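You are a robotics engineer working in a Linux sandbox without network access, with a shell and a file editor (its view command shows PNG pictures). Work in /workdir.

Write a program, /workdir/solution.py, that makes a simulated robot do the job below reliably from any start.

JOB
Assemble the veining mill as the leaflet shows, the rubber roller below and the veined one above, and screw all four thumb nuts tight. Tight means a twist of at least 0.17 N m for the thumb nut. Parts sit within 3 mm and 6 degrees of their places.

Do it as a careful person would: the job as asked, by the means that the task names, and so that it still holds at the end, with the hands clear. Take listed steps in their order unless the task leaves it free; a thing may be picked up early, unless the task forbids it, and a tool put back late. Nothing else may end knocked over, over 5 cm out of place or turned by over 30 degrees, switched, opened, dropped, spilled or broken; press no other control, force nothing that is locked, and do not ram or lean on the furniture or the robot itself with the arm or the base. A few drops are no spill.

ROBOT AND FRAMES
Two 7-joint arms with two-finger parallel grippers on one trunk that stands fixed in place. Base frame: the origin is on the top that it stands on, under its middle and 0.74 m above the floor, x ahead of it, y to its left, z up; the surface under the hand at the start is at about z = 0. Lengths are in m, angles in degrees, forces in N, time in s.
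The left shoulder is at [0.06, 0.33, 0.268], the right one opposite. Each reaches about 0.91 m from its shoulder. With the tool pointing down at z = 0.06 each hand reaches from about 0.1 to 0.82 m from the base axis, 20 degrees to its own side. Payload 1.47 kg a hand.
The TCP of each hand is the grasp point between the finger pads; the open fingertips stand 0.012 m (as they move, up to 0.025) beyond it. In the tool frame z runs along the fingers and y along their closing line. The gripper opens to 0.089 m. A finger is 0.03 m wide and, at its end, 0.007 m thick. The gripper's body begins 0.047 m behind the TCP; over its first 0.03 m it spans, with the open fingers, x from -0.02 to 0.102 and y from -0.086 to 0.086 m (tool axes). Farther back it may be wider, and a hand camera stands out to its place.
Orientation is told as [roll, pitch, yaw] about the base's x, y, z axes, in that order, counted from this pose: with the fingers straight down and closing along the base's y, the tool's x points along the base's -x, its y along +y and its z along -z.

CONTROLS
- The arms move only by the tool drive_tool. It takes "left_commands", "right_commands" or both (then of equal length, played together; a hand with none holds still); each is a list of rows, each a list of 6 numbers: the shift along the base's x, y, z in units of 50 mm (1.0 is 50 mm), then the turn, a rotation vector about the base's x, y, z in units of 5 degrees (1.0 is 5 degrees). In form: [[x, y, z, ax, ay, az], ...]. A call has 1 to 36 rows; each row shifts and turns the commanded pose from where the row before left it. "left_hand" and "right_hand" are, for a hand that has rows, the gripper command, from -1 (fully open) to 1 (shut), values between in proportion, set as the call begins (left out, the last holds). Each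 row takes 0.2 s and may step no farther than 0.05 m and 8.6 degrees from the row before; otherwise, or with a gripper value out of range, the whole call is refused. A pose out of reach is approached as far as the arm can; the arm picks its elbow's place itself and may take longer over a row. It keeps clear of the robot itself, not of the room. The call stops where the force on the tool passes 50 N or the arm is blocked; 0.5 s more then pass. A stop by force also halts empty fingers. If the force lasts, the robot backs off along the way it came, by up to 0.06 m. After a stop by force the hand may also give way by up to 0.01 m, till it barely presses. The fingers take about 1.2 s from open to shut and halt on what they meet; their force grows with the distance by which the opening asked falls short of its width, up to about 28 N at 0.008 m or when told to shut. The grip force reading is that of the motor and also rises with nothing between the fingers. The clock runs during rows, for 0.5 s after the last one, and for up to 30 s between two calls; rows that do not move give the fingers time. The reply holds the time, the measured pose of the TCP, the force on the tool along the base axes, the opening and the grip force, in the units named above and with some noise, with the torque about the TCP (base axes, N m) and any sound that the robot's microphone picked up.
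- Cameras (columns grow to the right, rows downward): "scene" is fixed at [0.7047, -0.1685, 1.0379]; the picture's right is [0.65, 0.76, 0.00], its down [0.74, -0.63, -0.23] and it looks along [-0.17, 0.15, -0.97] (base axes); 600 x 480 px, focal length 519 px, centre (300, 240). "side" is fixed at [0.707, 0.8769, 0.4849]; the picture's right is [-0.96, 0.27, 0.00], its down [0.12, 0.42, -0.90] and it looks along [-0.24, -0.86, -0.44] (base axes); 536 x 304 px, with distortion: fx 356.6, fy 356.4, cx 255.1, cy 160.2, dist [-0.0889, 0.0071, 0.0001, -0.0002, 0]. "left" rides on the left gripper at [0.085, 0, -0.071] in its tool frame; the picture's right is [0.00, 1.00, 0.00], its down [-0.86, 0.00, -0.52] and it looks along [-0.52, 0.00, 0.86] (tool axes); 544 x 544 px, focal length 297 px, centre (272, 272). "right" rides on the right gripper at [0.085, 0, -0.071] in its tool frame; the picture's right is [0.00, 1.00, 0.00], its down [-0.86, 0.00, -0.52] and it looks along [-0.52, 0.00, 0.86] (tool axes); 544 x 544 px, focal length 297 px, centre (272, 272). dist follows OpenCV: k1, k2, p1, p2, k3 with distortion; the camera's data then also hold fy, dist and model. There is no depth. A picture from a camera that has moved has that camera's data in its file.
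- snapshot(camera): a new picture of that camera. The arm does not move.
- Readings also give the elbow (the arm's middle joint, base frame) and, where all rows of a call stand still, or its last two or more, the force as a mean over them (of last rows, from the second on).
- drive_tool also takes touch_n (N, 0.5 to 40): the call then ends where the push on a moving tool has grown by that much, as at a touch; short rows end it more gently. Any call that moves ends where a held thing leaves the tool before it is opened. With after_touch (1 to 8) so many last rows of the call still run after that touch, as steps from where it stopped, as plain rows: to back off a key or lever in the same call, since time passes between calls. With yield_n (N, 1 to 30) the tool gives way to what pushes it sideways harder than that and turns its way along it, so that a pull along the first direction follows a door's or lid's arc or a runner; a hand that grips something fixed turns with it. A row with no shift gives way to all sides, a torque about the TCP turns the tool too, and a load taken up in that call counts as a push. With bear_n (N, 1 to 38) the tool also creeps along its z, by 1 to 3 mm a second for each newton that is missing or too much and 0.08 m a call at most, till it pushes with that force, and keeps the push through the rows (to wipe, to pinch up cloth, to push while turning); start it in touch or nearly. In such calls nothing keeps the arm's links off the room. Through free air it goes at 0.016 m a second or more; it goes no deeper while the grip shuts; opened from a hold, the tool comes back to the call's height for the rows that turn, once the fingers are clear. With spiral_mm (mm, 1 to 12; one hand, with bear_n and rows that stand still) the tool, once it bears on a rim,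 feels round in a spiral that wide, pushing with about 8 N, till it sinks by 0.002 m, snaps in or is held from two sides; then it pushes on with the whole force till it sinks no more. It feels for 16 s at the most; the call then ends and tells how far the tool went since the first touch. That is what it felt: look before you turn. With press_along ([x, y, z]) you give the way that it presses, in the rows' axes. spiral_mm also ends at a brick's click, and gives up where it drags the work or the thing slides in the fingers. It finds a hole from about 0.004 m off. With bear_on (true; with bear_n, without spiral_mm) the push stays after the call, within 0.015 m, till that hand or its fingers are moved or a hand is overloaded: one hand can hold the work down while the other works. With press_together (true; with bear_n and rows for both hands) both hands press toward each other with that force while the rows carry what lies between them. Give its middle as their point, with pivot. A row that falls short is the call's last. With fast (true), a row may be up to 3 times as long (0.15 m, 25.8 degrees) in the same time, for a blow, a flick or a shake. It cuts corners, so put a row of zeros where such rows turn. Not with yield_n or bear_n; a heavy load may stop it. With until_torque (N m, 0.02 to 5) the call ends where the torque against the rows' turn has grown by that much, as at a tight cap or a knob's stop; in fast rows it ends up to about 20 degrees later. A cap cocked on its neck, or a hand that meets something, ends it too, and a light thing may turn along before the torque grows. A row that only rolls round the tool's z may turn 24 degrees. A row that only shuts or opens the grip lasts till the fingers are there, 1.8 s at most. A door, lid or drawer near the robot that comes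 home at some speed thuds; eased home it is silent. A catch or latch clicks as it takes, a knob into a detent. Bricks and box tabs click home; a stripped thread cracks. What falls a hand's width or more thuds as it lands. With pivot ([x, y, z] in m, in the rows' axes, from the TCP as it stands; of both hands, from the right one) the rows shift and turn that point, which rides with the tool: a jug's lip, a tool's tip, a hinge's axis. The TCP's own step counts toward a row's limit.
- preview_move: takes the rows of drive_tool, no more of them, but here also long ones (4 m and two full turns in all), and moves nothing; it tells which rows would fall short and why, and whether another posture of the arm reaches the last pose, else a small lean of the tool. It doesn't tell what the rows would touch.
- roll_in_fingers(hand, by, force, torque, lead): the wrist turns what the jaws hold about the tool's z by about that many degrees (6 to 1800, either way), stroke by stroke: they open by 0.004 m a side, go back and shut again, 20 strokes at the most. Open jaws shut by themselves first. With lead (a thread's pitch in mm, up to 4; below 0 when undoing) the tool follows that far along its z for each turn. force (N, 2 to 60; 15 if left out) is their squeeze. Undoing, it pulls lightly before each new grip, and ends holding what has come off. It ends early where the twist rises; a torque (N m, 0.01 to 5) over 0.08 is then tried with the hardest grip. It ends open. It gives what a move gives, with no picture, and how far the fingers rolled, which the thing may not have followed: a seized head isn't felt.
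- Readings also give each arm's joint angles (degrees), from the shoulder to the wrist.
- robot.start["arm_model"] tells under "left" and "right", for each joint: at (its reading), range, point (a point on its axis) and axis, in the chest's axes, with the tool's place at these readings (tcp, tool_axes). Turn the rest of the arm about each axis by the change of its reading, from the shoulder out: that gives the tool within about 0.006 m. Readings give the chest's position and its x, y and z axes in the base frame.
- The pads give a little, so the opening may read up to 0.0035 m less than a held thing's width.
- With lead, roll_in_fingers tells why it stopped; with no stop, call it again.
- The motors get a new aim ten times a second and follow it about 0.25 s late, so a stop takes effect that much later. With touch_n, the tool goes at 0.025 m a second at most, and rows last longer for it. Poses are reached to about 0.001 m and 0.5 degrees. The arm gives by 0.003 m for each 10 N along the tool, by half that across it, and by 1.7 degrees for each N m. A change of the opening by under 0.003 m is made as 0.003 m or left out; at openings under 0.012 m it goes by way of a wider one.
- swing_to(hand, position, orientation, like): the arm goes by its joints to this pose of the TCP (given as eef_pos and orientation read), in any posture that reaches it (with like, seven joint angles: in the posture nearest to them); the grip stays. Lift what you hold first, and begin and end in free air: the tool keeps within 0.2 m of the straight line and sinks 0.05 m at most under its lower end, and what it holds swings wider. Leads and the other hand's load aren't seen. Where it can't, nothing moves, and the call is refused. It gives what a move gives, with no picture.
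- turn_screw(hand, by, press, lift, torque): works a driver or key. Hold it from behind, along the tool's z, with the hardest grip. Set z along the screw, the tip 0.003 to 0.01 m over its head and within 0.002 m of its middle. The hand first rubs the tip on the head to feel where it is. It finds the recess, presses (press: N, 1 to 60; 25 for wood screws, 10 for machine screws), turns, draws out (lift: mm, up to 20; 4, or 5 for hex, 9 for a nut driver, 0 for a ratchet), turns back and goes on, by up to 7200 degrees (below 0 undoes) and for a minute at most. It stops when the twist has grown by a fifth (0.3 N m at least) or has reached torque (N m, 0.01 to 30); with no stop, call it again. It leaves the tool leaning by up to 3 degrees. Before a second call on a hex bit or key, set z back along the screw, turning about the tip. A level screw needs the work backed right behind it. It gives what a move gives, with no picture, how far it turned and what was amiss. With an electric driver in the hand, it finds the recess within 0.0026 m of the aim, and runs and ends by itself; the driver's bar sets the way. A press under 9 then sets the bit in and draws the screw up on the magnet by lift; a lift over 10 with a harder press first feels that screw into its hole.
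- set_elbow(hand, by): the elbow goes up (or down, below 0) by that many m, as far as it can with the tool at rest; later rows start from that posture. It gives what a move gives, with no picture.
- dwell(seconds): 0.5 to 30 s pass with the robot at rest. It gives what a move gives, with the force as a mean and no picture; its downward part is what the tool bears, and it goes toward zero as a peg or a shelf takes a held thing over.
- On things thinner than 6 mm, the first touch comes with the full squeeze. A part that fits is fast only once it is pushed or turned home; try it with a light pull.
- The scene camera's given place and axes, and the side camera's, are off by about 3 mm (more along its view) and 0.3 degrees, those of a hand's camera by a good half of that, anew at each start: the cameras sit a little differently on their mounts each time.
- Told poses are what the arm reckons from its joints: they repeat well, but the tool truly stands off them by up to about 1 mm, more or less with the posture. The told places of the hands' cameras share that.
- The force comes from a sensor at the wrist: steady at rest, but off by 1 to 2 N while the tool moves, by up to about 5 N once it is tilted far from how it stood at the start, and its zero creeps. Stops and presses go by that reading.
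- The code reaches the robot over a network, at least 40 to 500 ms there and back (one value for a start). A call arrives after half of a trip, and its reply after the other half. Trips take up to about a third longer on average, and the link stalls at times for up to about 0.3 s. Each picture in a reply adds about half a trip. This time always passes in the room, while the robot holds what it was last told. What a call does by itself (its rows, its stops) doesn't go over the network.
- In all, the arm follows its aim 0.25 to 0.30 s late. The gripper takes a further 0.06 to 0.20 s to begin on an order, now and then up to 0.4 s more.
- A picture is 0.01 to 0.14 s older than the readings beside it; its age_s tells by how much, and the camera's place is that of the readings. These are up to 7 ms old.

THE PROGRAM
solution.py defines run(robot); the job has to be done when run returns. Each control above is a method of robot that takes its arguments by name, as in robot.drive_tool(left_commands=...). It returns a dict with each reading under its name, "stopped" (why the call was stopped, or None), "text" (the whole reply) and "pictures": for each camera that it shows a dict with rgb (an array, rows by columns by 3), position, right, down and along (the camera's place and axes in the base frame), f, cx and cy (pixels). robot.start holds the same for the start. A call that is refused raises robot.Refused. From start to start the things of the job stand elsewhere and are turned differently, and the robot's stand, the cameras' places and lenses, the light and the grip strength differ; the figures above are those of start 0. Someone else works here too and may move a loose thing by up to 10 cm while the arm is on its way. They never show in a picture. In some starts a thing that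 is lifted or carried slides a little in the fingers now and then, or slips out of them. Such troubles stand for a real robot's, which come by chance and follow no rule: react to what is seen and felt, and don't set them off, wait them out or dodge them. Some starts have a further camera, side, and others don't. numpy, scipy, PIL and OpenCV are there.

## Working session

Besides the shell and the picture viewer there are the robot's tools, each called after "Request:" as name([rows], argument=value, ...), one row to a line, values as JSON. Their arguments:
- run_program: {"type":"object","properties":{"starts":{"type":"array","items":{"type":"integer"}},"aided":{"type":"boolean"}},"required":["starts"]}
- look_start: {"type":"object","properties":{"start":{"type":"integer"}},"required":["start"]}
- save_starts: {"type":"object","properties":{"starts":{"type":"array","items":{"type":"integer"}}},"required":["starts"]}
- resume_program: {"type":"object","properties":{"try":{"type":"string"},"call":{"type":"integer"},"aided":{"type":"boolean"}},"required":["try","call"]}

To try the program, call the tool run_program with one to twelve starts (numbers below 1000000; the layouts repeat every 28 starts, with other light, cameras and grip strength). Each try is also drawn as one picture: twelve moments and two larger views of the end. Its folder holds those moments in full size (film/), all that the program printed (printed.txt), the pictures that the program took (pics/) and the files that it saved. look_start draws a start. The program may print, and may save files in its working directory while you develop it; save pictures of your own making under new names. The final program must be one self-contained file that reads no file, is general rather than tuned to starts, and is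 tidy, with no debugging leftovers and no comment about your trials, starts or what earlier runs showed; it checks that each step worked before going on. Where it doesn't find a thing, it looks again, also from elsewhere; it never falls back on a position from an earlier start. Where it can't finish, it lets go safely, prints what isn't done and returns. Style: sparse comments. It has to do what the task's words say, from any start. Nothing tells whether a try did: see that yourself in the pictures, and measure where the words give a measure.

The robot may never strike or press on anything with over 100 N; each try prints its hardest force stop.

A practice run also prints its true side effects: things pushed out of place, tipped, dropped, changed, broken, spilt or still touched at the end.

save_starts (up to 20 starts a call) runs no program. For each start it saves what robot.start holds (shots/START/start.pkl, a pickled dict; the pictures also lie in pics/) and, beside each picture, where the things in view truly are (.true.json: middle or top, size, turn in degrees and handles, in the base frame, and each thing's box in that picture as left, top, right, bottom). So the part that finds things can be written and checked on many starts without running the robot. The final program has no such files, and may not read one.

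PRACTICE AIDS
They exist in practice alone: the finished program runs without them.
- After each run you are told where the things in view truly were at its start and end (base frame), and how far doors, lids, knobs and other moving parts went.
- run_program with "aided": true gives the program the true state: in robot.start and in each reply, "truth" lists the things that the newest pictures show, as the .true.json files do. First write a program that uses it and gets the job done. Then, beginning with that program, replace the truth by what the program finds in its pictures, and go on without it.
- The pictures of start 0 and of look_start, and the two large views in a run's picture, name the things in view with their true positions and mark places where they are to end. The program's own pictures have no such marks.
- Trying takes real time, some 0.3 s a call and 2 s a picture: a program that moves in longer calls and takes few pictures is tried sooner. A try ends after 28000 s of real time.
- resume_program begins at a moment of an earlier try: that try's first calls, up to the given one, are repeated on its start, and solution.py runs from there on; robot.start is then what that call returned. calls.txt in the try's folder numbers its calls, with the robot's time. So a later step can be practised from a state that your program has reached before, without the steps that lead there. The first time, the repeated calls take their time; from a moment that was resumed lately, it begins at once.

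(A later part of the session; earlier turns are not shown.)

```bash
cd /workdir; wc -l src/*.py devtail.py; cat src/h_job.py; cat devtail.py
```

```text
   82 src/a_geom.py
  126 src/b_shape.py
  149 src/c_view.py
   99 src/d_parts.py
  160 src/e_arm.py
  243 src/f_find.py
  214 src/g_plan.py
  293 src/h_job.py
   39 devtail.py
 1405 total


# ---------------------------------------------------------------- the job

class Trouble(Exception):
    """A step did not work out; the part is looked for again and the step repeated."""


def camera_over(place, yaw=180, lean=8):
    T = tool_pose(np.zeros(3), yaw, lean)
    return shift(place - (T @ CAMERA)[:3, 3]) @ T


class Job:
    def __init__(self, robot):
        self.robot, self.latest = robot, dict(robot.start)
        self.left, self.right = self.arms = [Arm(robot, name, self.latest) for name in ("left", "right")]
        self.scene, self.parked = None, set()

    # ------------------------------------------------ getting about

    def nearer(self, place):
        return self.arms if place[1] > -0.04 else self.arms[::-1]

    def rise(self, arm):
        if arm.aim[2, 3] < TRAVEL - 0.005:
            arm.go(lift(arm.aim, TRAVEL - arm.aim[2, 3]))

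    def park(self, arm):
        if arm not in self.parked:
            self.rise(arm)
            pose = tool_pose([0.36, 1.25 * arm.shoulder[1] if arm is self.left else arm.shoulder[1], 0.32], 180)
            arm.swing(pose, arm.posture(pose))
            self.parked.add(arm)

    def reach(self, arm, pose, width=None):
        """Takes the empty hand to a pose by way of free air."""
        self.park(self.arms[arm is self.left])
        self.parked.discard(arm)
        high = lift(pose, max(0, TRAVEL - pose[2, 3]))
        joints = arm.posture(high)
        if joints is None:
            raise Trouble("a pose is out of reach")
        self.rise(arm)
        try:
            stopped = arm.swing(high, joints)
        except self.robot.Refused:
            stopped = arm.bend(high, joints)
        if pose[2, 3] < TRAVEL or width is not None:
            stopped = stopped or arm.go(pose, width=width)
        if stopped or apart(arm.pose, pose)[0] > 0.01:
            raise Trouble(f"the arm did not get there ({stopped})")

    def carry(self, arm, pose, below):
        """Takes a held part, which reaches so far below the TCP, over everything to a pose."""
        top = self.scene.mill[2, 3] + 0.145 + max(below, 0.03)
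        high = lift(pose, max(0, top - pose[2, 3]))
        stopped = arm.go(lift(arm.aim, max(0, top - arm.aim[2, 3]))) or arm.bend(high, arm.posture(high))
        if stopped or pose[2, 3] < top and arm.go(pose):
            raise Trouble("the arm was stopped on its way")

    def view_from(self, arm, pose):
        self.reach(arm, pose)
        return arm.look()

    # ------------------------------------------------ looking

    def locate_mill(self):
        for arm in self.arms[::-1]:
            try:
                self.park(arm)
            except self.robot.Refused:
                pass
        mill = find_mill([View(self.left.call("snapshot", camera="scene")["pictures"]["scene"], [np.eye(4)])])
        for y in (0.0, 0.2, -0.2):
            if mill is None:
                mill = find_mill([self.view_from(self.nearer([0, y])[0], camera_over(np.array([0.55, y, 0.4])))])
        if mill is None:
            raise Trouble("the mill's frame is not to be seen")
        self.scene = Scene(mill)

    def survey(self, calibrate=False):
        """Pictures of the whole board from both hands."""
        views, mill = [], self.scene.mill
        for arm, xs in ((self.right, (-0.35, -0.22, -0.08)), (self.left, (0.38, 0.22, 0.06))):
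            places = [(x, y, 0.29) for k, x in enumerate(xs) for y in (0, -0.18)[::(-1) ** k]]
            own = [self.view_from(arm, camera_over(apply(mill, np.array(place)))) for place in places]
            if calibrate:
                own += [self.view_from(arm, tool_pose(apply(mill, 0.19 * Z), yaw)) for yaw in (90, 180, 270)]
                arm.mill, score = fit(FRAME, mill, own, (14, 10, 6, 4, 2, 2), LEVEL, mount_slack=(0.003, 0.005))
                log("calib", arm.name, pp(arm.mill), pp(arm.mount[0]), score)
                if score < FAIR:
                    raise Trouble("the frame does not look as the leaflet shows it")
                self.scene.mill = arm.mill
            views += own
        return views

    def take_stock(self, views):
        self.scene.parts = [p for p in self.scene.parts if p.seated]
        for kind in SEARCH_ORDER:
            for part in self.scene.find(kind, views, self.missing(kind)):
                part.inspected = part.score > SURE and (self.scene.level(part) or kind.spin is X)
                log("found", kind.name, part.centre.round(4), round(part.tilt), round(part.score, 2), part.inspected)
        self.views = views

    def missing(self, kind):
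        return len(kind.seats) - sum(p.kind is kind for p in self.scene.parts)

    def circle(self, place):
        """Pictures of a place from three sides."""
        views, obstacles = [], Obstacles(self.scene.solids())
        arm = self.nearer(place)[0]
        for yaw in (90, 180, 270):
            poses = [tool_pose([*place[:2], z], yaw) for z in np.arange(0.11, 0.24, 0.02)]
            pose = next((T for T in poses if obstacles.hand_gap(T, OPEN, 0.03) > 0.025 and arm.posture(T) is not None), None)
            if pose is None:
                continue
            if views and all(obstacles.hand_gap(between(arm.aim, pose, k / 6), OPEN, 0.03) > 0.02 for k in range(6)):
                arm.bend(pose, arm.posture(pose))
            else:
                self.reach(arm, pose, OPEN)
            views.append(arm.look())
        return views

    def inspect(self, kind, place):
        """Looks closely for a part at or near a place; returns it, or None."""
        views = self.circle(place)
        part = self.scene.search(kind, place, views, True)
        if part.score < SURE:
            part = next(iter(self.scene.find(kind, views, 1)), None)
            if part is None:
                return None
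            self.scene.parts.remove(part)
            if np.linalg.norm(part.centre - place) > 0.03:
                part = self.scene.search(kind, part.centre, self.circle(part.centre), True)
        log("inspect", kind.name, part.centre.round(4), round(part.tilt), round(part.score, 2))
        if part.score < FAIR or any(np.linalg.norm(p.centre - part.centre) < 0.012 for p in self.scene.parts):
            return None
        self.scene.level(part)
        part.inspected = True
        self.scene.parts.append(part)
        return part

    def next_part(self, kind):
        """A loose part of this kind whose pose is known well."""
        for again in (False, True):
            if again:
                self.take_stock(self.survey())
            for part in sorted((p for p in self.scene.parts if p.kind is kind and not p.seated), key=lambda p: not p.inspected):
                if not part.inspected:
                    self.scene.parts.remove(part)
                    part = self.inspect(kind, part.centre)
                if part:
                    return part
        for place in self.scene.candidates(kind, self.views)[:5]:
            part = self.inspect(kind, place)
            if part:
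                return part
        raise Trouble(f"no {kind.name} is to be seen")

    # ------------------------------------------------ handling

    def pick(self, part, plan):
        """Takes the part up; returns its pose in the tool's axes."""
        arm, up = plan.arm, way_out(plan.tool)
        self.reach(arm, shift(up * HOVER) @ plan.tool, plan.opening)
        view = arm.look()
        seen = self.scene.settle(part.kind, part.pose, [view], (8, 5, 3, 2), LEVEL)
        change = about(part.centre, np.eye(4)) @ seen.pose @ inv(part.pose)
        if part.kind.spin is Z:
            change = shift(seen.centre - part.centre)
        log("hover", (seen.centre - part.centre).round(4), round(apart(change, np.eye(4))[1], 1), round(seen.score, 2), view=view, items=[seen])
        if seen.score < FAIR:
            raise Trouble("the part is not where it was")
        part.pose, tool = change @ part.pose, change @ plan.tool
        if Planner(self.scene, self.arms, part).others.hand_gap(tool, plan.opening) < 0.0004:
            return None
        if arm.go(shift(up * (HOVER - 0.012)) @ tool, tool, pace=0.005, touch_n=8) and apart(arm.pose, tool)[0] > 0.002:
            log("touch", pp(inv(tool) @ arm.pose), arm.read("ft_force"))
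            arm.go(shift(up * HOVER) @ tool)
            raise Trouble("the fingers met something")
        arm.grip(0)
        log("gripped", arm.width, pp(inv(tool) @ arm.pose), arm.read("ft_force"))
        if not self.holds(arm, plan):
            arm.grip(plan.opening)
            arm.go(shift(up * HOVER) @ tool)
            raise Trouble("the fingers missed the part")
        held = plan.held @ inv(tool) @ tool
        held = shift((inv(arm.pose) @ tool)[:3, 3] * (1, 0, 1)) @ plan.held
        return held

    def holds(self, arm, plan):
        return -0.004 < arm.width - plan.width < 0.0025

    def check_hold(self, part, plan, held):
        """Looks at the part in the hand; returns its pose in the tool's axes, and the view."""
        arm = plan.arm
        if not self.holds(arm, plan):
            part.pose = self.scene.rest(part.kind, np.eye(4), arm.pose[:3, 3])
            raise Trouble("the part slipped out")
        view = arm.look()
        part.pose = view.tool @ held
        seen = self.scene.settle(part.kind, part.pose, [view], (8, 5, 3, 2), ((0.003, 0.001, 0.001), (0.01, 0.05, 0.01)), view.tool[:3, :3])
        log("in hand", pp(inv(view.tool) @ about(seen.centre, np.eye(4)) @ seen.pose @ inv(part.pose) @ view.tool)[3:], ((seen.centre - part.centre) @ view.tool[:3, :3] * 1e3).round(2), round(seen.score, 2), view=view, items=[seen])
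        if part.kind.spin is not None:
            axis = part.kind.spin
            R = align(part.pose[:3, :3] @ axis, seen.pose[:3, :3] @ axis)
            seen.pose = shift(seen.centre) @ R @ shift(-part.centre) @ part.pose
        part.pose = seen.pose
        return inv(view.tool) @ seen.pose, view

    def frame_in(self, arm, view):
        """The frame's pose as this view shows it."""
        screens = [s for p in self.scene.parts for s in p.solids()]
        mill, score = fit(FRAME, arm.mill, [view], (5, 3, 2), ((0.002, 0.002, 0.0003), (0.0005, 0.0005, 0.005)), screens)
        log("frame", pp(inv(arm.mill) @ mill), round(score, 2))
        return mill if score > FAIR else arm.mill

    def let_go(self, arm, plan, height=0.05):
        arm.grip(arm.width + 2 * SLACK + 0.001)
        arm.go(lift(arm.aim, height))

    def stand(self, part, plan, held):
        """Stands the held part on the board."""
        arm = plan.arm
        self.carry(arm, lift(plan.goal, 0.03), 0.04)
        held, _ = self.check_hold(part, plan, held)
        tool = plan.goal @ plan.held @ inv(held)
        if apart(tool, plan.goal)[1] > 10:
            tool = plan.goal
        stopped = arm.go(lift(tool, 0.008), lift(tool, -0.003), pace=0.003, touch_n=4)
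        log("stand", stopped, pp(inv(tool) @ arm.pose), arm.read("ft_force"))
        part.pose = arm.pose @ held
        self.let_go(arm, plan)
        part.inspected = self.scene.level(part)

    def insert(self, part, plan, held, seat):
        arm, kind = plan.arm, part.kind
        target = plan.goal @ plan.held
        fall = target[2, 3] - (self.scene.mill @ seat)[2, 3]
        place = inv(self.scene.mill) @ lift(target, -fall)
        below = (target[2, 3] + kind.shape.lo[2] - plan.goal[2, 3]) * -1
        self.carry(arm, lift(plan.goal, kind.entry + 0.008 - fall), below)
        held, view = self.check_hold(part, plan, held)
        mill = self.frame_in(arm, view)
        tool = mill @ place @ inv(held)
        arm.go(lift(tool, kind.entry + 0.003), pace=0.005)
        log("over", pp(inv(lift(tool, kind.entry + 0.003)) @ arm.pose), arm.read("ft_force"))
        if kind is NUT:
            return self.screw(part, plan, tool, held)
        stopped = arm.go(lift(tool, fall or -0.003), pace=0.004, touch_n=7)
        log("down", stopped, "height", round((arm.pose[2, 3] - tool[2, 3]) * 1e3, 1), "fall", round(fall * 1e3, 1), pp(inv(tool) @ arm.pose), arm.read("ft_force"))
        self.let_go(arm, plan)
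        part.pose, part.seated = self.scene.mill @ place, True
        view = arm.look()
        mill = self.frame_in(arm, view)
        seen = self.scene.settle(kind, mill @ place, [view], (8, 5, 3, 2), ((0.0003, 0.0003, 0.01), 0.01))
        log("seated", pp(inv(mill @ place) @ seen.pose), round(seen.score, 2), view=view, items=[seen])

    def screw(self, part, plan, tool, held):
        arm = plan.arm
        stopped = arm.go(lift(tool, 0.005), pace=0.002, touch_n=4)
        log("on stud", stopped, round((arm.pose[2, 3] - tool[2, 3]) * 1e3, 1), pp(inv(tool) @ arm.pose), arm.read("ft_force"))
        raise SystemExit

    def install(self, kind, seat):
        for _ in range(8):
            part = self.next_part(kind)
            planner = Planner(self.scene, self.nearer(part.centre), part)
            direct = planner.into(seat)
            plan = direct or planner.aside([np.eye(4)])
            log("plan", kind.name, bool(direct), plan and (plan.arm.name, round(plan.cost, 1), plan.opening, pp(plan.tool), pp(inv(plan.held))))
            try:
                held = self.pick(part, plan)
                if held is None:
                    continue
                if direct:
                    return self.insert(part, plan, held, seat)
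                self.stand(part, plan, held)
            except Trouble as trouble:
                log("trouble", trouble)
                part.inspected = False

    def run(self):
        self.locate_mill()
        self.take_stock(self.survey(calibrate=True))
        for kind in LEAFLET_ORDER:
            for seat in kind.seats:
                self.install(kind, seat)


SEARCH_ORDER = [VEINED, RUBBER, FEED, MIDDLE, PAD, TOP, NUT, BOTTOM, BAR]
SURE = 0.38


import pickle, traceback
np.set_printoptions(precision=4,suppress=True,linewidth=200)
def pp(T): return np.r_[T[:3,3]*1e3,Rotation.from_matrix(T[:3,:3]).as_euler('xyz',degrees=True)].round(1).tolist()
LOG=dict(n=0,calls=0,job=None,f=None,pics=[])
def log(*a,view=None,items=()):
    if LOG['f'] is None: LOG['f']=open('log.txt','w')
    tag=''
    if view is not None:
        LOG['n']+=1; tag=f"<o{LOG['n']:03d}>"; im=cv2.resize(view.rgb[:,:,::-1].copy(),None,fx=2,fy=2,interpolation=cv2.INTER_CUBIC)
        for p in items:
            P=apply(p.pose,p.kind.shape.outline(apply(inv(p.pose),view.eye))[0]); P=P[view.sees(P,LOG['job'].scene.screens(p.pose,p.kind))] if len(P) else P
            for q in view.project(P)*2+0.5: cv2.circle(im,(int(q[0]*8),int(q[1]*8)),6,(255,0,255),-1,cv2.LINE_AA,3)
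        c=np.clip(view.project(items[0].centre)*2,220,868).astype(int)
        cv2.imwrite(f"o{LOG['n']:03d}.jpg",im[c[1]-220:c[1]+220,c[0]-220:c[0]+220])
    print(f"{LOG['calls']:4d} {LOG['job'].latest.get('clock',0):6.1f}",*a,tag,file=LOG['f'],flush=True)
_call,_look=Arm.call,Arm.look
def call(self,control,**k):
    LOG['calls']+=1; r=_call(self,control,**k)
    if control in('roll_in_fingers',): log('TEXT',r['text'][:200])
    return r
def look(self):
    v=_look(self); p=dict(self.latest['pictures'][self.name]); p['rgb']=cv2.imencode('.png',p['rgb'])[1]
    with open('views.pkl','ab') as f: pickle.dump(dict(call=LOG['calls'],hand=self.name,pic=p,tool=v.tool,width=self.width,mount=self.mount[0],truth=self.latest.get('truth')),f)
    return v
Arm.call,Arm.look=call,look
def state(job):
    return dict(mill=job.scene.mill,wood=job.scene.wood,parts=[(p.kind.name,p.pose,p.score,p.seated,p.inspected) for p in job.scene.parts],arms={a.name:(a.mount[0],a.mill,a.in_hand,a.aim,a in job.parked) for a in job.arms},calls=LOG['calls'])
_install=Job.install
def install(self,kind,seat):
    with open('states.pkl','ab') as f: pickle.dump(state(self),f)
    log('=====',kind.name,(seat[:3,3]*1e3).round()); return _install(self,kind,seat)
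Job.install=install
def run(robot):
    job=LOG['job']=Job(robot)
    try: job.run()
    except SystemExit: pass
    except Exception: log(traceback.format_exc()); print(traceback.format_exc()[-600:])
```

```bash
cd /workdir; tail -n +151 runs/013_start9/log.txt | cut -c1-260; tail -12 runs/013_start9/calls.txt | cut -c1-200; cat src/a_geom.py src/b_shape.py src/c_view.py
```

```text
 274  539.3 over [0.2, 0.3, -0.8, 0.1, -0.1, -0.2] [-0.3 -0.9 -0.4] 
 275  541.7 down None height 0.9 fall 0.0 [0.5, 0.4, -0.9, -0.0, 0.1, -0.2] [-0.7 -0.1  1.7] 
 278  544.4 frame [0.1, 0.0, -0.1, 0.0, -0.0, -0.1] 0.47 
 278  544.4 seated [0.6, -0.3, -0.7, 0.1, 0.1, -0.1] 0.59 <o040>
 278  544.4 ===== yoke bar [ 58.   0. 109.] 
 278  544.4 plan yoke bar True ('left', np.float64(0.2), np.float64(0.034), [351.6, 323.7, 36.5, -180.0, 0.0, -45.9], [-0.0, -0.0, 27.5, -180.0, 0.0, -90.0]) 
 282  551.2 hover [ 0.0011 -0.0006 -0.    ] 0.1 0.51 <o041>
 284  556.8 gripped 0.018 [0.5, -0.4, -0.5, 0.1, -0.1, -0.1] [ 0.2 -0.2  0.8] 
 288  563.9 in hand [0.1, -0.6, 0.0] [-0.65  0.72  0.13] 0.43 <o042>
 288  563.9 frame [0.1, 0.2, -0.1, 0.0, -0.0, 0.2] 0.49 
 289  565.9 over [0.6, 0.5, -0.0, -0.0, 0.1, 0.1] [-0.2 -0.4 -0.3] 
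 290  568.6 down stopped in row 7 (left hand): the force on the tool changed by as much as was asked; the commanded pose now lies on the row's line, as far along as the tool got height 1.4 fall 0.0 [0.6, 0.3, -1.4, -0.0, 0.1, 0.1] [ 0.2 -0.5  0.6] 
 293  571.6 frame [0.1, -0.2, -0.1, 0.0, -0.0, 0.1] 0.5 
 293  571.6 seated [0.6, -0.2, 0.0, 0.1, 0.1, -0.1] 0.62 <o043>
 293  571.6 ===== thumb nut [-58. -26. 118.] 
 293  571.6 plan thumb nut True ('left', np.float64(0.0), np.float64(0.04), [618.2, 404.5, 39.0, 180.0, -0.0, 49.7], [-0.0, -0.0, 30.0, -180.0, 0.0, -90.0]) 
 297  577.6 hover [ 0.     -0.0001 -0.    ] 0.0 0.6 <o044>
 299  583.3 gripped 0.0247 [-0.1, 0.4, -0.3, 0.1, -0.0, 0.0] [-0.4 -0.5  0.7] 
 303  589.6 in hand [0.1, 2.0, -0.0] [-1.13  0.69  0.8 ] 0.63 <o045>
 303  589.6 frame [0.3, 0.0, -0.0, -0.0, -0.0, -0.0] 0.45 
 304  591.8 over [0.3, -0.0, -0.3, 0.1, -0.2, 0.0] [-0.2 -0.8  0.2] 
 305  594.2 on stud stopped in row 6 (left hand): the force on the tool changed by as much as was asked; the commanded pose now lies on the row's line, as far along as the tool got 6.5 [-0.8, 1.2, -6.4, 0.1, -0.2, 0.0] [-1.1 -1.2  1. ] 
294 573.9 s drive_tool
295 575.7 s swing_to
296 577.6 s drive_tool
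297 578.1 s snapshot
298 581.5 s drive_tool
299 583.3 s drive_tool
300 585.0 s drive_tool
301 588.4 s drive_tool
302 589.6 s drive_tool
303 590.2 s snapshot
304 591.8 s drive_tool
305 594.2 s drive_tool
"""Assembles the veining mill: finds the parts with the hand cameras, fits them by touch and tightens the nuts."""
import collections
import functools
import itertools

import cv2
import numpy as np
from scipy import ndimage
from scipy.spatial.transform import Rotation

MM = 0.001
X, Y, Z = np.eye(3)


# ---------------------------------------------------------------- poses (4 x 4 matrices)

def unit(v):
    return v / (np.linalg.norm(v, axis=-1, keepdims=True) + 1e-12)


def shift(*xyz):
    T = np.eye(4)
    T[:3, 3] = np.ravel(xyz)
    return T


def turn(axis, degrees):
    return twist(np.r_[0, 0, 0, np.asarray(axis) * np.radians(degrees)])


def twist(v):
    T = shift(v[:3])
    T[:3, :3] = cv2.Rodrigues(np.asarray(v[3:], float))[0]
    return T


def untwist(T):
    return np.r_[T[:3, 3], Rotation.from_matrix(T[:3, :3]).as_rotvec()]


def inv(T):
    U = np.eye(4)
    U[:3, :3] = T[:3, :3].T
    U[:3, 3] = -T[:3, 3] @ T[:3, :3]
    return U


def apply(T, P):
    return P @ T[:3, :3].T + T[:3, 3]


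def about(point, T):
    return shift(point) @ T @ shift(-np.asarray(point))


def angle(a, b):
    return np.degrees(np.arccos(np.clip(unit(a) @ unit(b), -1, 1)))


def align(a, b):
    """The smallest turn that takes direction a to direction b."""
    axis = np.cross(a, b)
    if np.linalg.norm(axis) < 1e-9:
        axis = np.cross(a, X if abs(a[0]) < 0.9 else Y)
    return turn(unit(axis), angle(a, b))


def heading(v):
    return np.degrees(np.arctan2(v[1], v[0]))


def apart(A, B):
    """Distance and angle between two poses."""
    d = untwist(inv(A) @ B)
    return np.linalg.norm(d[:3]), np.degrees(np.linalg.norm(d[3:]))


def between(A, B, share):
    T = twist(np.r_[0, 0, 0, untwist(B @ inv(A))[3:] * share]) @ A
    T[:3, 3] = A[:3, 3] + share * (B[:3, 3] - A[:3, 3])
    return T


# ---------------------------------------------------------------- shapes (sizes in mm)

class Block:
    """A box, or with an axis the cylinder that fills it; a size is a range or a half width."""

    def __init__(self, x, y, z, axis=None, cut=False):
        self.lo, self.hi = np.array([(-s, s) if np.isscalar(s) else s for s in (x, y, z)], float).T * MM
        self.mid, self.half = (self.lo + self.hi) / 2, (self.hi - self.lo) / 2
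        self.axis, self.cut = axis, cut
        if axis is not None:
            self.along, self.u, self.v = np.roll(np.eye(3), -axis, 0)
            self.radius, self.length = self.half @ self.u, self.half @ self.along

    def distance(self, P):
        """How far the points lie outside; below zero inside."""
        d = np.abs(P - self.mid)
        if self.axis is None:
            out = np.moveaxis(d - self.half, -1, 0)
        else:
            out = np.array([d @ self.along - self.length, np.hypot(d @ self.u, d @ self.v) - self.radius])
        return np.sqrt((np.maximum(out, 0) ** 2).sum(0)) + np.minimum(out.max(0), 0)

    def skin(self, step):
        """Points all over the surface."""
        if self.axis is None:
            P = lattice(*(np.linspace(-h, h, int(np.ceil(2 * h / step)) + 1) for h in self.half))
            return self.mid + P[(np.abs(P) >= self.half - 1e-9).any(1)]
        ring = self.ring(max(8, round(2 * np.pi * self.radius / step)))
        rings = [(self.radius, s) for s in np.linspace(-self.length, self.length, int(np.ceil(2 * self.length / step)) + 1)]
        rings += [(r, s * self.length) for r in np.arange(self.radius - step, 0, -step) for s in (-1, 1)]
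        return np.vstack([self.mid + r * ring + s * self.along for r, s in rings])

    def ring(self, n):
        a = (np.arange(n)[:, None] + 0.5) * 2 * np.pi / n
        return np.cos(a) * self.u + np.sin(a) * self.v

    def corners(self):
        if self.axis is None:
            return self.mid + self.half * lattice((-1, 1), (-1, 1), (-1, 1))
        return np.vstack([self.mid + self.radius * self.ring(20) + s * self.length * self.along for s in (-1, 1)])

    def edges(self, step):
        """Points and tangents wherever this block may give the shape an edge."""
        if self.axis is None:
            for a, u, v in (np.roll(np.eye(3), k, 0) for k in range(3)):
                for i, j in itertools.product((-1, 1), repeat=2):
                    yield line(self.mid + self.half * (i * u + j * v), a, self.half @ a, step)
            return
        ring = self.ring(max(10, round(2 * np.pi * self.radius / step)))
        for s in (-1, 1):
            yield self.mid + self.radius * ring + s * self.length * self.along, np.cross(self.along, ring)
            if self.cut:
                yield line(self.mid + s * self.radius * self.u, self.along, self.length, step)


def lattice(*axes):
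    return np.stack(np.meshgrid(*axes, indexing="ij"), -1).reshape(-1, len(axes))


def line(mid, along, half, step):
    n = max(1, round(2 * half / step))
    return mid + ((np.arange(n)[:, None] + 0.5) * 2 / n - 1) * half * along, np.tile(along, (n, 1))


class Shape:
    def __init__(self, blocks, step=2.0, cell=0.5):
        self.blocks, self.step, self.cell = blocks, step * MM, cell * MM
        self.solids = [b for b in blocks if not b.cut]
        self.hull = np.vstack([b.corners() for b in self.solids])
        self.lo, self.hi = np.min([b.lo for b in self.solids], 0), np.max([b.hi for b in self.solids], 0)
        self.mid, self.reach = (self.lo + self.hi) / 2, np.linalg.norm(self.hi - self.lo) / 2
        self.grid = None
        skin = np.vstack([b.skin(max(2 * self.step, self.reach / 12)) for b in self.solids])
        self.skin = skin[self.holds(skin - 0.002 * (skin - self.mid))]
        P, T = (np.vstack(a) for a in zip(*(e for b in blocks for e in b.edges(self.step))))
        u = unit(np.cross(T, np.eye(3)[np.abs(T).argmin(1)]))
        a = (np.arange(16)[:, None, None] + 0.5) * np.pi / 8
        round_about = np.cos(a) * u + np.sin(a) * np.cross(T, u)
        free = ~self.holds(P + 0.2 * MM * round_about)
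        count = free.sum(0)
        crease = (np.abs(count - 12) <= 1) | (np.abs(count - 4) <= 1)
        self.points, self.tangents, self.convex = P[crease], T[crease], count[crease] > 8
        self.outward = unit((round_about * free[..., None]).sum(0))[crease]

    def holds(self, P):
        inside = np.zeros(P.shape[:-1], bool)
        for b in self.blocks:
            inside = inside & (b.distance(P) > 0) if b.cut else inside | (b.distance(P) <= 0)
        return inside

    def distance(self, P):
        return np.min([b.distance(P) for b in self.solids], 0)

    def hides(self, P, eye):
        """Whether the shape lies between these points and the eye."""
        if self.grid is None:
            axes = [np.arange(a - 0.5 * self.cell, b + 1.5 * self.cell, self.cell) for a, b in zip(self.lo, self.hi)]
            self.grid = self.holds(lattice(*axes)).reshape([len(a) for a in axes])
        way = unit(eye - P).astype(np.float32)
        steps = np.cumsum(np.minimum(1.2 ** np.arange(60), 0.07 * self.reach / self.cell)).astype(np.float32)
        steps = steps[steps < 2 * self.reach / self.cell]
        at = ((P - self.lo) / self.cell + 1).astype(np.float32)
        index = [np.clip((at[:, k, None] + way[:, k, None] * steps).astype(int), 0, n - 1)
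                 for k, n in enumerate(self.grid.shape)]
        return self.grid[tuple(index)].any(1)

    def outline(self, eye):
        """The edges seen from the eye: points, tangents, outward normals and which of them are contours."""
        sight = unit(eye - self.points)
        facing = (sight * self.outward).sum(1)
        aside = np.abs((sight * np.cross(self.tangents, self.outward)).sum(1))
        seen = np.where(self.convex, facing + aside > 0.02, facing - aside > 0.15)
        found = [(self.points[seen], self.tangents[seen], self.outward[seen], (facing < aside)[seen])]
        for b in self.solids:
            if b.axis is not None:
                d = (eye - b.mid) * (1 - b.along)
                c = min(1.0, b.radius / np.linalg.norm(d))
                for s in (-1, 1):
                    n = c * unit(d) + s * np.sqrt(1 - c * c) * np.cross(b.along, unit(d))
                    P, T = line(b.mid + b.radius * n, b.along, b.length, self.step)
                    found.append((P, T, np.tile(n, (len(P), 1)), np.ones(len(P), bool)))
        P, T, N, contour = (np.concatenate(a) for a in zip(*found))
        seen = ~self.hides(P + N * self.cell, eye)
        return P[seen], T[seen], N[seen], contour[seen]


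# ---------------------------------------------------------------- pictures and edge fitting

class View:
    """A picture with its camera. mount is a one-item list: the hand camera's measured offset from its told place."""

    def __init__(self, picture, mount, screens=()):
        self.rgb, self.f = np.ascontiguousarray(picture["rgb"]), picture["f"]
        self.centre = np.array([picture["cx"], picture["cy"]]) - 0.5
        if "dist" in picture:
            K = np.array([[self.f, 0, self.centre[0]], [0, picture.get("fy", self.f), self.centre[1]], [0, 0, 1]])
            self.rgb = cv2.undistort(self.rgb, K, np.array(picture["dist"], float), None, K * [[1], [self.f / K[1, 1]], [1]])
            self.centre[1] *= self.f / K[1, 1]
        self.told = shift(picture["position"])
        axes = np.array([picture[k] for k in ("right", "down", "along")]).T
        self.told[:3, :3] = Rotation.from_matrix(axes).as_matrix()
        self.mount, self.screens = mount, list(screens)
        self.size = np.array(self.rgb.shape[1::-1])
        logs = np.log(cv2.GaussianBlur(self.rgb.astype(np.float32), (0, 0), 0.6) + 25)
        self.tones = cv2.transform(logs, np.array([[0.3, 0.5, 0.2], [0.7, -0.7, 0], [0.35, 0.35, -0.7]], np.float32))

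    @property
    def pose(self):
        return self.told @ self.mount[0]

    @property
    def eye(self):
        return self.pose[:3, 3]

    def project(self, P):
        C = apply(inv(self.pose), P)
        return self.centre + self.f * C[..., :2] / np.maximum(C[..., 2:], 1e-3)

    def rays(self, uv):
        d = (np.asarray(uv) - self.centre) / self.f
        return np.concatenate([d, np.ones(d.shape[:-1] + (1,))], -1) @ self.pose[:3, :3].T

    def ground(self, uv, z):
        d = self.rays(uv)
        return self.eye + d * ((z - self.eye[2]) / np.minimum(d[..., 2:], -1e-3))

    def sees(self, P, screens=(), border=4):
        """Whether the points are in the picture and behind none of the screens, each a pose and a block."""
        uv = self.project(P)
        seen = ((uv > border) & (uv < self.size - 1 - border)).all(-1)
        screens = self.screens + list(screens)
        if not screens or not seen.any():
            return seen
        poses, mid, half = (np.array(a) for a in zip(*((T, b.mid, b.half) for T, b in screens)))
        eye, start = (np.einsum("k...i,kij->k...j", Q - poses[:, None, :3, 3], poses[:, :3, :3]) - mid[:, None]
                      for Q in (self.eye[None], P.mean(0, keepdims=True)))
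        near = crosses(start, eye, half[:, None] + np.linalg.norm(P - P.mean(0), axis=1).max())[:, 0]
        for k in np.flatnonzero(near):
            seen &= ~crosses(apply(inv(poses[k]), P) - mid[k], eye[k], half[k])
        return seen


def crosses(start, end, half):
    """Whether lines pass through a box about the origin."""
    way = end - start + 1e-12
    a, b = (-half - start) / way, (half - start) / way
    enter, leave = np.minimum(a, b).max(-1), np.maximum(a, b).min(-1)
    return (enter < leave) & (enter < 1) & (leave > 0.004)


def sample(image, uv):
    uv = uv.astype(np.float32)
    return cv2.remap(image, uv[..., 0], uv[..., 1], cv2.INTER_LINEAR, borderMode=cv2.BORDER_REPLICATE)


class Edges:
    """The brightness and colour steps that a view shows across the edges of a shape at a pose."""

    def __init__(self, view, shape, pose, reach, screens=()):
        P, T, N, contour = shape.outline(apply(inv(pose), view.eye))
        P, T, N = apply(pose, P), T @ pose[:3, :3].T, N @ pose[:3, :3].T
        plane = np.cross(T, unit(P - view.eye))
        keep = view.sees(P, screens) & (np.linalg.norm(plane, axis=1) > 0.25)
        self.count = keep.sum()
        if not self.count:
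            return
        P, N, plane = P[keep], N[keep], plane[keep]
        self.weight = np.linalg.norm(plane, axis=1) * np.where(contour[keep], 1.0, 0.6)
        self.points, self.contour = P, contour[keep]
        plane *= np.where((plane * N).sum(1, keepdims=True) < 0, -1, 1)
        camera = view.pose
        C, local = apply(inv(camera), P), plane @ camera[:3, :3]
        self.uv, self.normal = view.project(P), unit(local[:, :2])
        local *= (view.f / C[:, 2] / np.linalg.norm(local[:, :2], axis=1))[:, None]
        pull = local @ camera[:3, :3].T
        self.by_pose = np.hstack([pull, np.cross(P - apply(pose, shape.mid), pull)])
        self.by_mount = -np.hstack([local, np.cross(C, local)])
        offsets = np.arange(-2 * reach - 3, 2 * reach + 4) / 2
        uv = self.uv[:, None] + offsets[:, None] * self.normal[:, None]
        side = self.normal[:, None, ::-1] * (1, -1) * 1.2
        rows = [sample(view.tones, uv + s * side) for s in (-1, 0, 1)]
        mean = sum(rows) / 3
        step = np.linalg.norm(mean[:, 2:] - mean[:, :-2], axis=2)
        askew = np.linalg.norm(rows[2] - rows[0], axis=2)[:, 1:-1] / 2.4
        before, here, after = step[:, :-2], step[:, 1:-1], step[:, 2:]
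        peak = (here > before) & (here >= after)
        self.offsets = offsets[2:-2] + 0.25 * np.where(peak, (after - before) / (2 * here - before - after + 1e-9), 0)
        clean = np.maximum(here - 1.2 * askew[:, 1:-1], 0)
        self.strength = peak * clean ** 2 / (clean ** 2 + 0.035 ** 2) * (0.6 + 0.4 * clean / (clean + 0.1))

    def match(self, moved, sigma):
        """For edges that have moved by so many pixels: where the steps draw them, and how firmly."""
        w = self.strength * np.exp(-0.5 * ((self.offsets - moved[:, None]) / sigma) ** 2)
        total = w.sum(1)
        return (w * self.offsets).sum(1) / (total + 1e-9), total / (total + 0.25) * self.weight, w.max(1)


def fit(shape, pose, views, reaches=(6, 3, 2), slack=(0.02, 0.5), screens=(), axes=np.eye(3), mount_slack=None):
    """Moves the pose till the shape's edges lie on those in the views; returns it with a score from 0 to 1.

    slack says how far the pose may be off (m and rad, in all or along each of the axes).
    With mount_slack the camera's offset on the hand is measured as well.
    """
    slack = np.r_[slack[0] * np.ones(3), slack[1] * np.ones(3)]
    if mount_slack:
        slack = np.r_[slack, np.repeat(mount_slack, 3)]
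    gone, doubt = np.zeros(len(slack)), np.diag(slack ** -2)
    for k in (slice(0, 3), slice(3, 6)):
        doubt[k, k] = axes @ doubt[k, k] @ axes.T
    for reach in reaches:
        sets = [e for e in (Edges(v, shape, pose, reach, screens) for v in views) if e.count]
        if sum(e.count for e in sets) < 8:
            return pose, 0.0
        if mount_slack:
            gone[6:] = untwist(views[0].mount[0])
        slopes = [np.hstack([e.by_pose, e.by_mount])[:, :len(slack)] for e in sets]
        J, step = np.vstack(slopes), np.zeros(len(slack))
        for sigma in np.maximum(reach * np.array([0.6, 0.5, 0.4, 0.33, 0.3]), 0.6):
            aim, w, _ = (np.concatenate(a) for a in zip(*(e.match(s @ step, sigma) for e, s in zip(sets, slopes))))
            w = w / (2 * sigma) ** 2
            step = np.linalg.solve(J.T @ (J * w[:, None]) + doubt, J.T @ (w * aim) - doubt @ gone)
        gone += step
        pose = about(apply(pose, shape.mid), twist(step[:6])) @ pose
        if mount_slack:
            views[0].mount[0] = views[0].mount[0] @ twist(step[6:])
    return pose, support(sets, np.concatenate([e.match(s @ step, 0.9)[2] for e, s in zip(sets, slopes)]))


def support(sets, matches):
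    """The mean of how well the edges match in all, and of how well they do in the worst direction."""
    weights, across = np.concatenate([e.weight for e in sets]), unit(np.vstack([e.by_pose[:, :3] for e in sets]))
    mean, spare = np.average(matches, weights=weights), 0.01 * weights.sum() * np.eye(3)
    found, wanted = (across.T @ (across * w[:, None]) for w in (weights * matches, weights))
    return (mean + np.linalg.eigvals(np.linalg.solve(wanted + spare, found + mean * spare)).real.min()) / 2
```

```bash
cd /workdir; cat src/d_parts.py src/e_arm.py
```

```text
# ---------------------------------------------------------------- the mill and its parts

def ramp(value, zero, one):
    return np.clip((value - zero) / (one - zero), 0, 1)


def paint(colour, tones):
    """How well tones, counted from those of the board's wood, fit a colour."""
    light, red, yellow = np.moveaxis(tones, -1, 0)
    green = ramp(red - 0.5 * yellow, -0.04, -0.08)
    if colour == "green":
        return green
    if colour == "blue":
        return ramp(yellow, -0.27, -0.36) * (1 - green)
    if colour == "red":
        return ramp(red, 0.2, 0.3)
    if colour == "brass":
        return np.maximum(ramp(yellow, 0.08, 0.16), ramp(yellow - red, 0.08, 0.14)) * ramp(red, 0.3, 0.2)
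    low, high, warmest = GREYS[colour]
    grey = ramp(yellow, warmest + 0.04, warmest) * ramp(yellow, -0.36, -0.28) * (1 - green)
    return grey * ramp(light, low - 0.25, low) * ramp(light, high + 0.25, high)


def pair(x, y, z, **how):
    """Two blocks mirrored in x."""
    return [Block(side, y, z, **how) for side in (x, (-x[1], -x[0]))]


def rod(radius, z, x=0, y=0, cut=False):
    return Block((x - radius, x + radius), (y - radius, y + radius), z, 2, cut)


def bearing(height, *grooves):
    return [Block(12, 13, (0, height)), *pair((8.5, 12), 18, (0, height)),
            *(Block(12, 6.4, (z - 6.4, z + 6.4), 0, cut=True) for z in grooves)]


def roller(end):
    return [Block(40, 20, 20, 0), Block(42.7, 11, 11, 0), Block((-72, end), 6, 6, 0)]


class Kind:
    """A sort of part, in the axes in which it sits in the mill.

    faces: where the jaws can take it, as (turn about z, width, half length, lowest z, highest z), the usual grip first.
    depth: how far the fingertips pass the top of that face. spin: the axis of a round part.
    entry, fall: how far above its seat it meets its guides, and may be let go. flips: half turns that leave it as it was.
    """

    def __init__(self, name, colour, blocks, seats, faces, depth, entry, fall=0, spin=None, flips="z"):
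        self.name, self.colour, self.spin = name, colour, spin
        self.seats = [shift(np.array(seat) * MM) for seat in seats]
        self.faces = [(degrees, *np.array(sizes) * MM) for degrees, *sizes in faces]
        self.depth, self.entry, self.fall = depth * MM, entry * MM, fall * MM
        large = max(b.half.max() for b in blocks) > 0.025
        self.shape = Shape(blocks, 2.0 if large else 1.5, 0.8 if large else 0.5)
        self.rough = Shape(blocks, 4.0 if large else 3.0, 1.0)
        self.alike = [np.eye(4)] + [about(self.shape.mid, turn({"x": X, "y": Y, "z": Z}[a], 180)) for a in flips]


GREYS = {"black": (-3, -0.45, -0.08), "rubber": (-0.9, -0.05, -0.08), "steel": (-0.5, 1, -0.065), "white": (-0.2, 1, -0.08)}
BOARD_HEIGHT = 0.009
POST, STUD, SOCKET = 58, 26, 44
STUDS = [(x, y) for x in (-POST, POST) for y in (-STUD, STUD)]


def on_both_posts(z):
    return [(-POST, 0, z), (POST, 0, z)]


FEED = Kind("feed plate", "white", [Block(12, 5, (0, 44)), Block(29, 20, (44, 48)), *pair((26.4, 29), 20, (48, 53))],
            [(0, -SOCKET, 13), (0, SOCKET, 13)], [(90, 58, 20, 44, 53)], depth=16, entry=16)
BOTTOM = Kind("bottom bearing", "white", bearing(26, 26), on_both_posts(13),
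              [(90, 24, 18, 0, 26), (0, 36, 12, 0, 26)], depth=10, entry=97, fall=45)
RUBBER = Kind("rubber roller", "rubber", roller(72), [(0, 0, 39)], [(0, 40, 40, -1, 1)], depth=5, entry=77, fall=35, spin=X)
MIDDLE = Kind("middle bearing", "blue", bearing(42, 0, 42), on_both_posts(39),
              [(90, 24, 18, 0, 42), (0, 36, 12, 0, 42)], depth=13, entry=71, fall=15, flips="xyz")
VEINED = Kind("veined roller", "brass", roller(81) + [Block((81, 95), 29, 29, 0)], [(0, 0, 81)], [(0, 40, 40, -1, 1)],
              depth=9, entry=35, fall=5, spin=X, flips="")
TOP = Kind("top bearing", "black", bearing(16, 0) + [rod(2.8, (16, 22))], on_both_posts(81),
           [(90, 24, 18, 0, 16), (0, 36, 12, 0, 16)], depth=8, entry=29, fall=22)
PAD = Kind("spring pad", "red", [rod(8.5, (0, 11)), rod(3.3, (0, 11), cut=True)], on_both_posts(97),
           [(90, 17, 1, 0, 11)], depth=7, entry=8, fall=4, spin=Z, flips="xyz")
BAR = Kind("yoke bar", "steel", [Block(9, 36, (0, 9)), *(rod(3.4, (0, 9), y=y, cut=True) for y in (-STUD, STUD))],
           on_both_posts(109), [(90, 18, 36, 0, 9), (0, 72, 9, 0, 9)], depth=6.5, entry=22, fall=4, flips="xyz")
NUT = Kind("thumb nut", "brass", [rod(7, (0, 4)), rod(12, (4, 15)), rod(3, (0, 15), cut=True)],
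           [(x, y, 118) for x, y in STUDS], [(90, 24, 1, 4, 15)], depth=10, entry=13, spin=Z)
LEAFLET_ORDER = [FEED, BOTTOM, RUBBER, MIDDLE, VEINED, TOP, PAD, BAR, NUT]

FRAME = Shape([Block(84.5, 65.5, (0, 13)), *(rod(2.9, (110, 131), x, y) for x, y in STUDS)] + [
    b for s in (np.array([1, 1]), np.array([-1, -1])) for b in (
        Block(15.3, sorted(s * (35.7, 52.3)), (13, 29)), Block(12.3, sorted(s * (38.7, 49.3)), (13, 29), cut=True),
        *pair((50, 66), sorted(s * (13.4, 34.8)), (13, 107)), *pair((52, 64), sorted(s * (15.4, 34.8)), (107, 110)))], 3, 1.0)
BOARD = Block(409, (-210, 138), (-9, 0))
STANDS = pair((36, 74), (-162, -138), (0, 14)) + [
    Block((x - 5, x + 5), (y - 14, y + 14), (0, z)) for x in (-323, -207) for y, z in ((10, 36), (-110, 26))]
LEAFLET, LEAFLET_POSE = Block(212, (0, 150), (-10, 298)), shift(0, 0.142, 0) @ turn(X, -30)

# ---------------------------------------------------------------- arms

OPEN = 0.089
DOWN = turn(Y, 180)
CAMERA = shift(0.085, 0, -0.071) @ turn(Y, -31.25) @ turn(Z, 90)


def tool_pose(position, yaw, lean=0.0):
    return shift(position) @ turn(Z, yaw) @ turn(Y, lean) @ DOWN


def tip_reach(width):
    """How far the fingertips stand beyond the TCP; the fingers swing on links."""
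    return 0.025 - 0.0507 + np.sqrt(0.0507 ** 2 - (width / 2 - 0.0105) ** 2)


def finger_blocks(width, spare=0.0):
    """Pad, backing and knuckle of both fingers in the tool frame."""
    base = np.array([0, width / 2, tip_reach(width)]) / MM
    boxes = np.array([[(-15, 0, -39), (15, 6.5, 0)], [(-8, 6, -40), (8, 13, -8)], [(-13, 1, -55), (13, 18, -39)]]) + base
    boxes = np.concatenate([boxes, np.sort(boxes * (1, -1, 1), axis=1)]) + [[-spare], [spare]]
    return [Block(*box.T) for box in boxes]


@functools.cache
def hand_skin(width):
    """Points on the fingers and on the rest of the hand, at an opening in whole mm."""
    side, tip = width / 2, tip_reach(width * MM) / MM
    links = [np.linspace((x, s * a[0], a[1]), (x, s * b[0], b[1]), 12) * MM for s in (-1, 1) for half, a, b in (
        (13, (side + 1, tip - 55), (22, -50)), (7, (side + 18, tip - 42), (side + 52, tip - 62)),
        (7, (side + 52, tip - 62), (side + 45, tip - 95))) for x in (-half, 0, half)]
    body = [Block((-20, 28), 50, (-90, -44)), Block((-32, 32), 45, (-150, -90)), Block((66, 105), 15, (-97, -58)),
            Block((28, 70), 15, (-125, -92)), Block((-54, -25), 17, (-117, -78)), rod(45, (-290, -150))]
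    return (np.vstack([b.skin(0.003 if k % 3 < 2 else 0.006) for k, b in enumerate(finger_blocks(width * MM))]),
            np.vstack(links + [b.skin(0.005 if k == 0 else 0.015) for k, b in enumerate(body)]))


def hand_screens(tool, width):
    return [(tool, b) for b in finger_blocks(width, 1.0) + [Block((-20, 30), 90, (-150, -42))]]


class Arm:
    def __init__(self, robot, name, latest):
        self.robot, self.name, self.latest = robot, name, latest
        self.model = {k: np.array(v, float) for k, v in robot.start["arm_model"][name].items()}
        self.chest = np.array(robot.start["chest position"])
        self.shoulder = self.chest + self.model["point"][0]
        self.mount = [np.eye(4)]
        self.aim = self.pose
        self.in_hand = inv(View(robot.start["pictures"][name], self.mount).told) @ self.pose

    def read(self, what):
        return np.array(self.latest[f"{self.name}_{what}"], float)

    @property
    def pose(self):
        T = shift(self.read("eef_pos"))
        T[:3, :3] = Rotation.from_euler("xyz", self.read("orientation"), degrees=True).as_matrix()
        return T @ DOWN

    @property
    def width(self):
        return float(self.read("gripper_width"))

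    def chain(self, joints):
        """The joints' points and axes and the tool's pose at these joint angles."""
        m, T, points, axes = self.model, shift(self.chest), [], []
        for point, axis, change in zip(m["point"], unit(m["axis"]), joints - m["at"]):
            points.append(apply(T, point))
            axes.append(T[:3, :3] @ axis)
            step = turn(axis, change)
            step[:3, 3] = point - step[:3, :3] @ point
            T = T @ step
        tool = shift(m["tcp"])
        tool[:3, :3] = m["tool_axes"].T
        return np.array(points), np.array(axes), T @ tool

    def posture(self, T, twists=(0, 14, -14)):
        """Joint angles for a tool pose with the elbow upright, or None where it is out of reach."""
        wrist = T[:3, 3] - 0.2 * T[:3, 2]
        free = [0, 1, 3, 4, 5, 6]
        for arm_twist in twists:
            q = np.array([np.sign(self.model["axis"][0, 2]) * heading(wrist - self.shoulder), 10, arm_twist, 110, 0, 60, 0])
            _, axes, now = self.chain(q)
            q[6] = np.degrees(untwist(T @ inv(now))[3:] @ axes[6])
            for _ in range(25):
                points, axes, now = self.chain(q)
                miss = np.r_[T[:3, 3] - now[:3, 3], 0.3 * untwist(T @ inv(now))[3:]]
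                if np.linalg.norm(miss) < 3e-4:
                    break
                J = np.vstack([np.cross(axes, now[:3, 3] - points).T, 0.3 * axes.T])[:, free]
                step = np.linalg.solve(J.T @ J + 1e-4 * np.eye(6), J.T @ miss)
                q[free] += np.degrees(step * min(1, 0.4 / np.abs(step).max()))
            else:
                return None
            q[6] = (q[6] + 180) % 360 - 180
            low, high = self.model["range"].T
            if (q > low + 7).all() and (q < high - 7).all() and q[3] > 25 and q[5] > 15:
                return q
        return None

    def call(self, control, **arguments):
        self.latest.update(getattr(self.robot, control)(**arguments))
        return self.latest

    def drive(self, path, width=None, still=0, **options):
        """Plays the poses as rows; returns why it stopped early, or None."""
        rows, before = [], self.aim
        for T in list(path) + [path[-1] if len(path) else self.aim] * still:
            rows.append(np.r_[(T[:3, 3] - before[:3, 3]) / 0.05, np.degrees(untwist(T @ inv(before))[3:]) / 5].tolist())
            before = T
        if width is not None:
            options[f"{self.name}_hand"] = float(np.clip(1 - 2 * width / OPEN, -1, 1))
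        for k in range(0, len(rows), 36):
            stopped = self.call("drive_tool", **{f"{self.name}_commands": rows[k:k + 36]}, **options)["stopped"]
            if stopped:
                break
        self.aim = self.pose if stopped or "bear_n" in options else before
        return stopped

    def go(self, *targets, pace=0.04, **options):
        """Straight moves from the commanded pose through the targets."""
        path, before = [], self.aim
        for T in targets:
            length, degrees = apart(before, T)
            n = max(1, int(np.ceil(max(length / pace, degrees / 7.5) - 1e-6)))
            path += [between(before, T, (k + 1) / n) for k in range(n)]
            before = T
        return self.drive(path, **options)

    def bend(self, T, joints, pace=0.04):
        """A straight move on which the tool turns the way that the joints allow."""
        start, before = self.read("joint angles"), self.aim
        first, last = inv(self.chain(start)[2]) @ before, inv(self.chain(joints)[2]) @ T

        def at(share):
            pose = self.chain(start + share * (joints - start))[2] @ between(first, last, share)
            pose[:3, 3] = between(before, T, share)[:3, 3]
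            return pose

        degrees = max(apart(at(k / 12), at((k + 1) / 12))[1] for k in range(12)) * 12
        n = int(max(apart(before, T)[0] / pace, degrees / 7.5)) + 1
        return self.drive([at((k + 1) / n) for k in range(n)])

    def grip(self, width):
        return self.drive([], width, still=1)

    def swing(self, T, joints):
        orientation = Rotation.from_matrix((T @ inv(DOWN))[:3, :3]).as_euler("xyz", degrees=True)
        stopped = self.call("swing_to", hand=self.name, position=T[:3, 3].tolist(), orientation=orientation.tolist(),
                            like=joints.tolist())["stopped"]
        self.aim = self.pose if stopped else T
        return stopped

    def look(self):
        view = View(self.call("snapshot", camera=self.name)["pictures"][self.name], self.mount)
        view.tool = view.told @ self.in_hand
        view.screens = hand_screens(view.tool, self.width)
        return view
```

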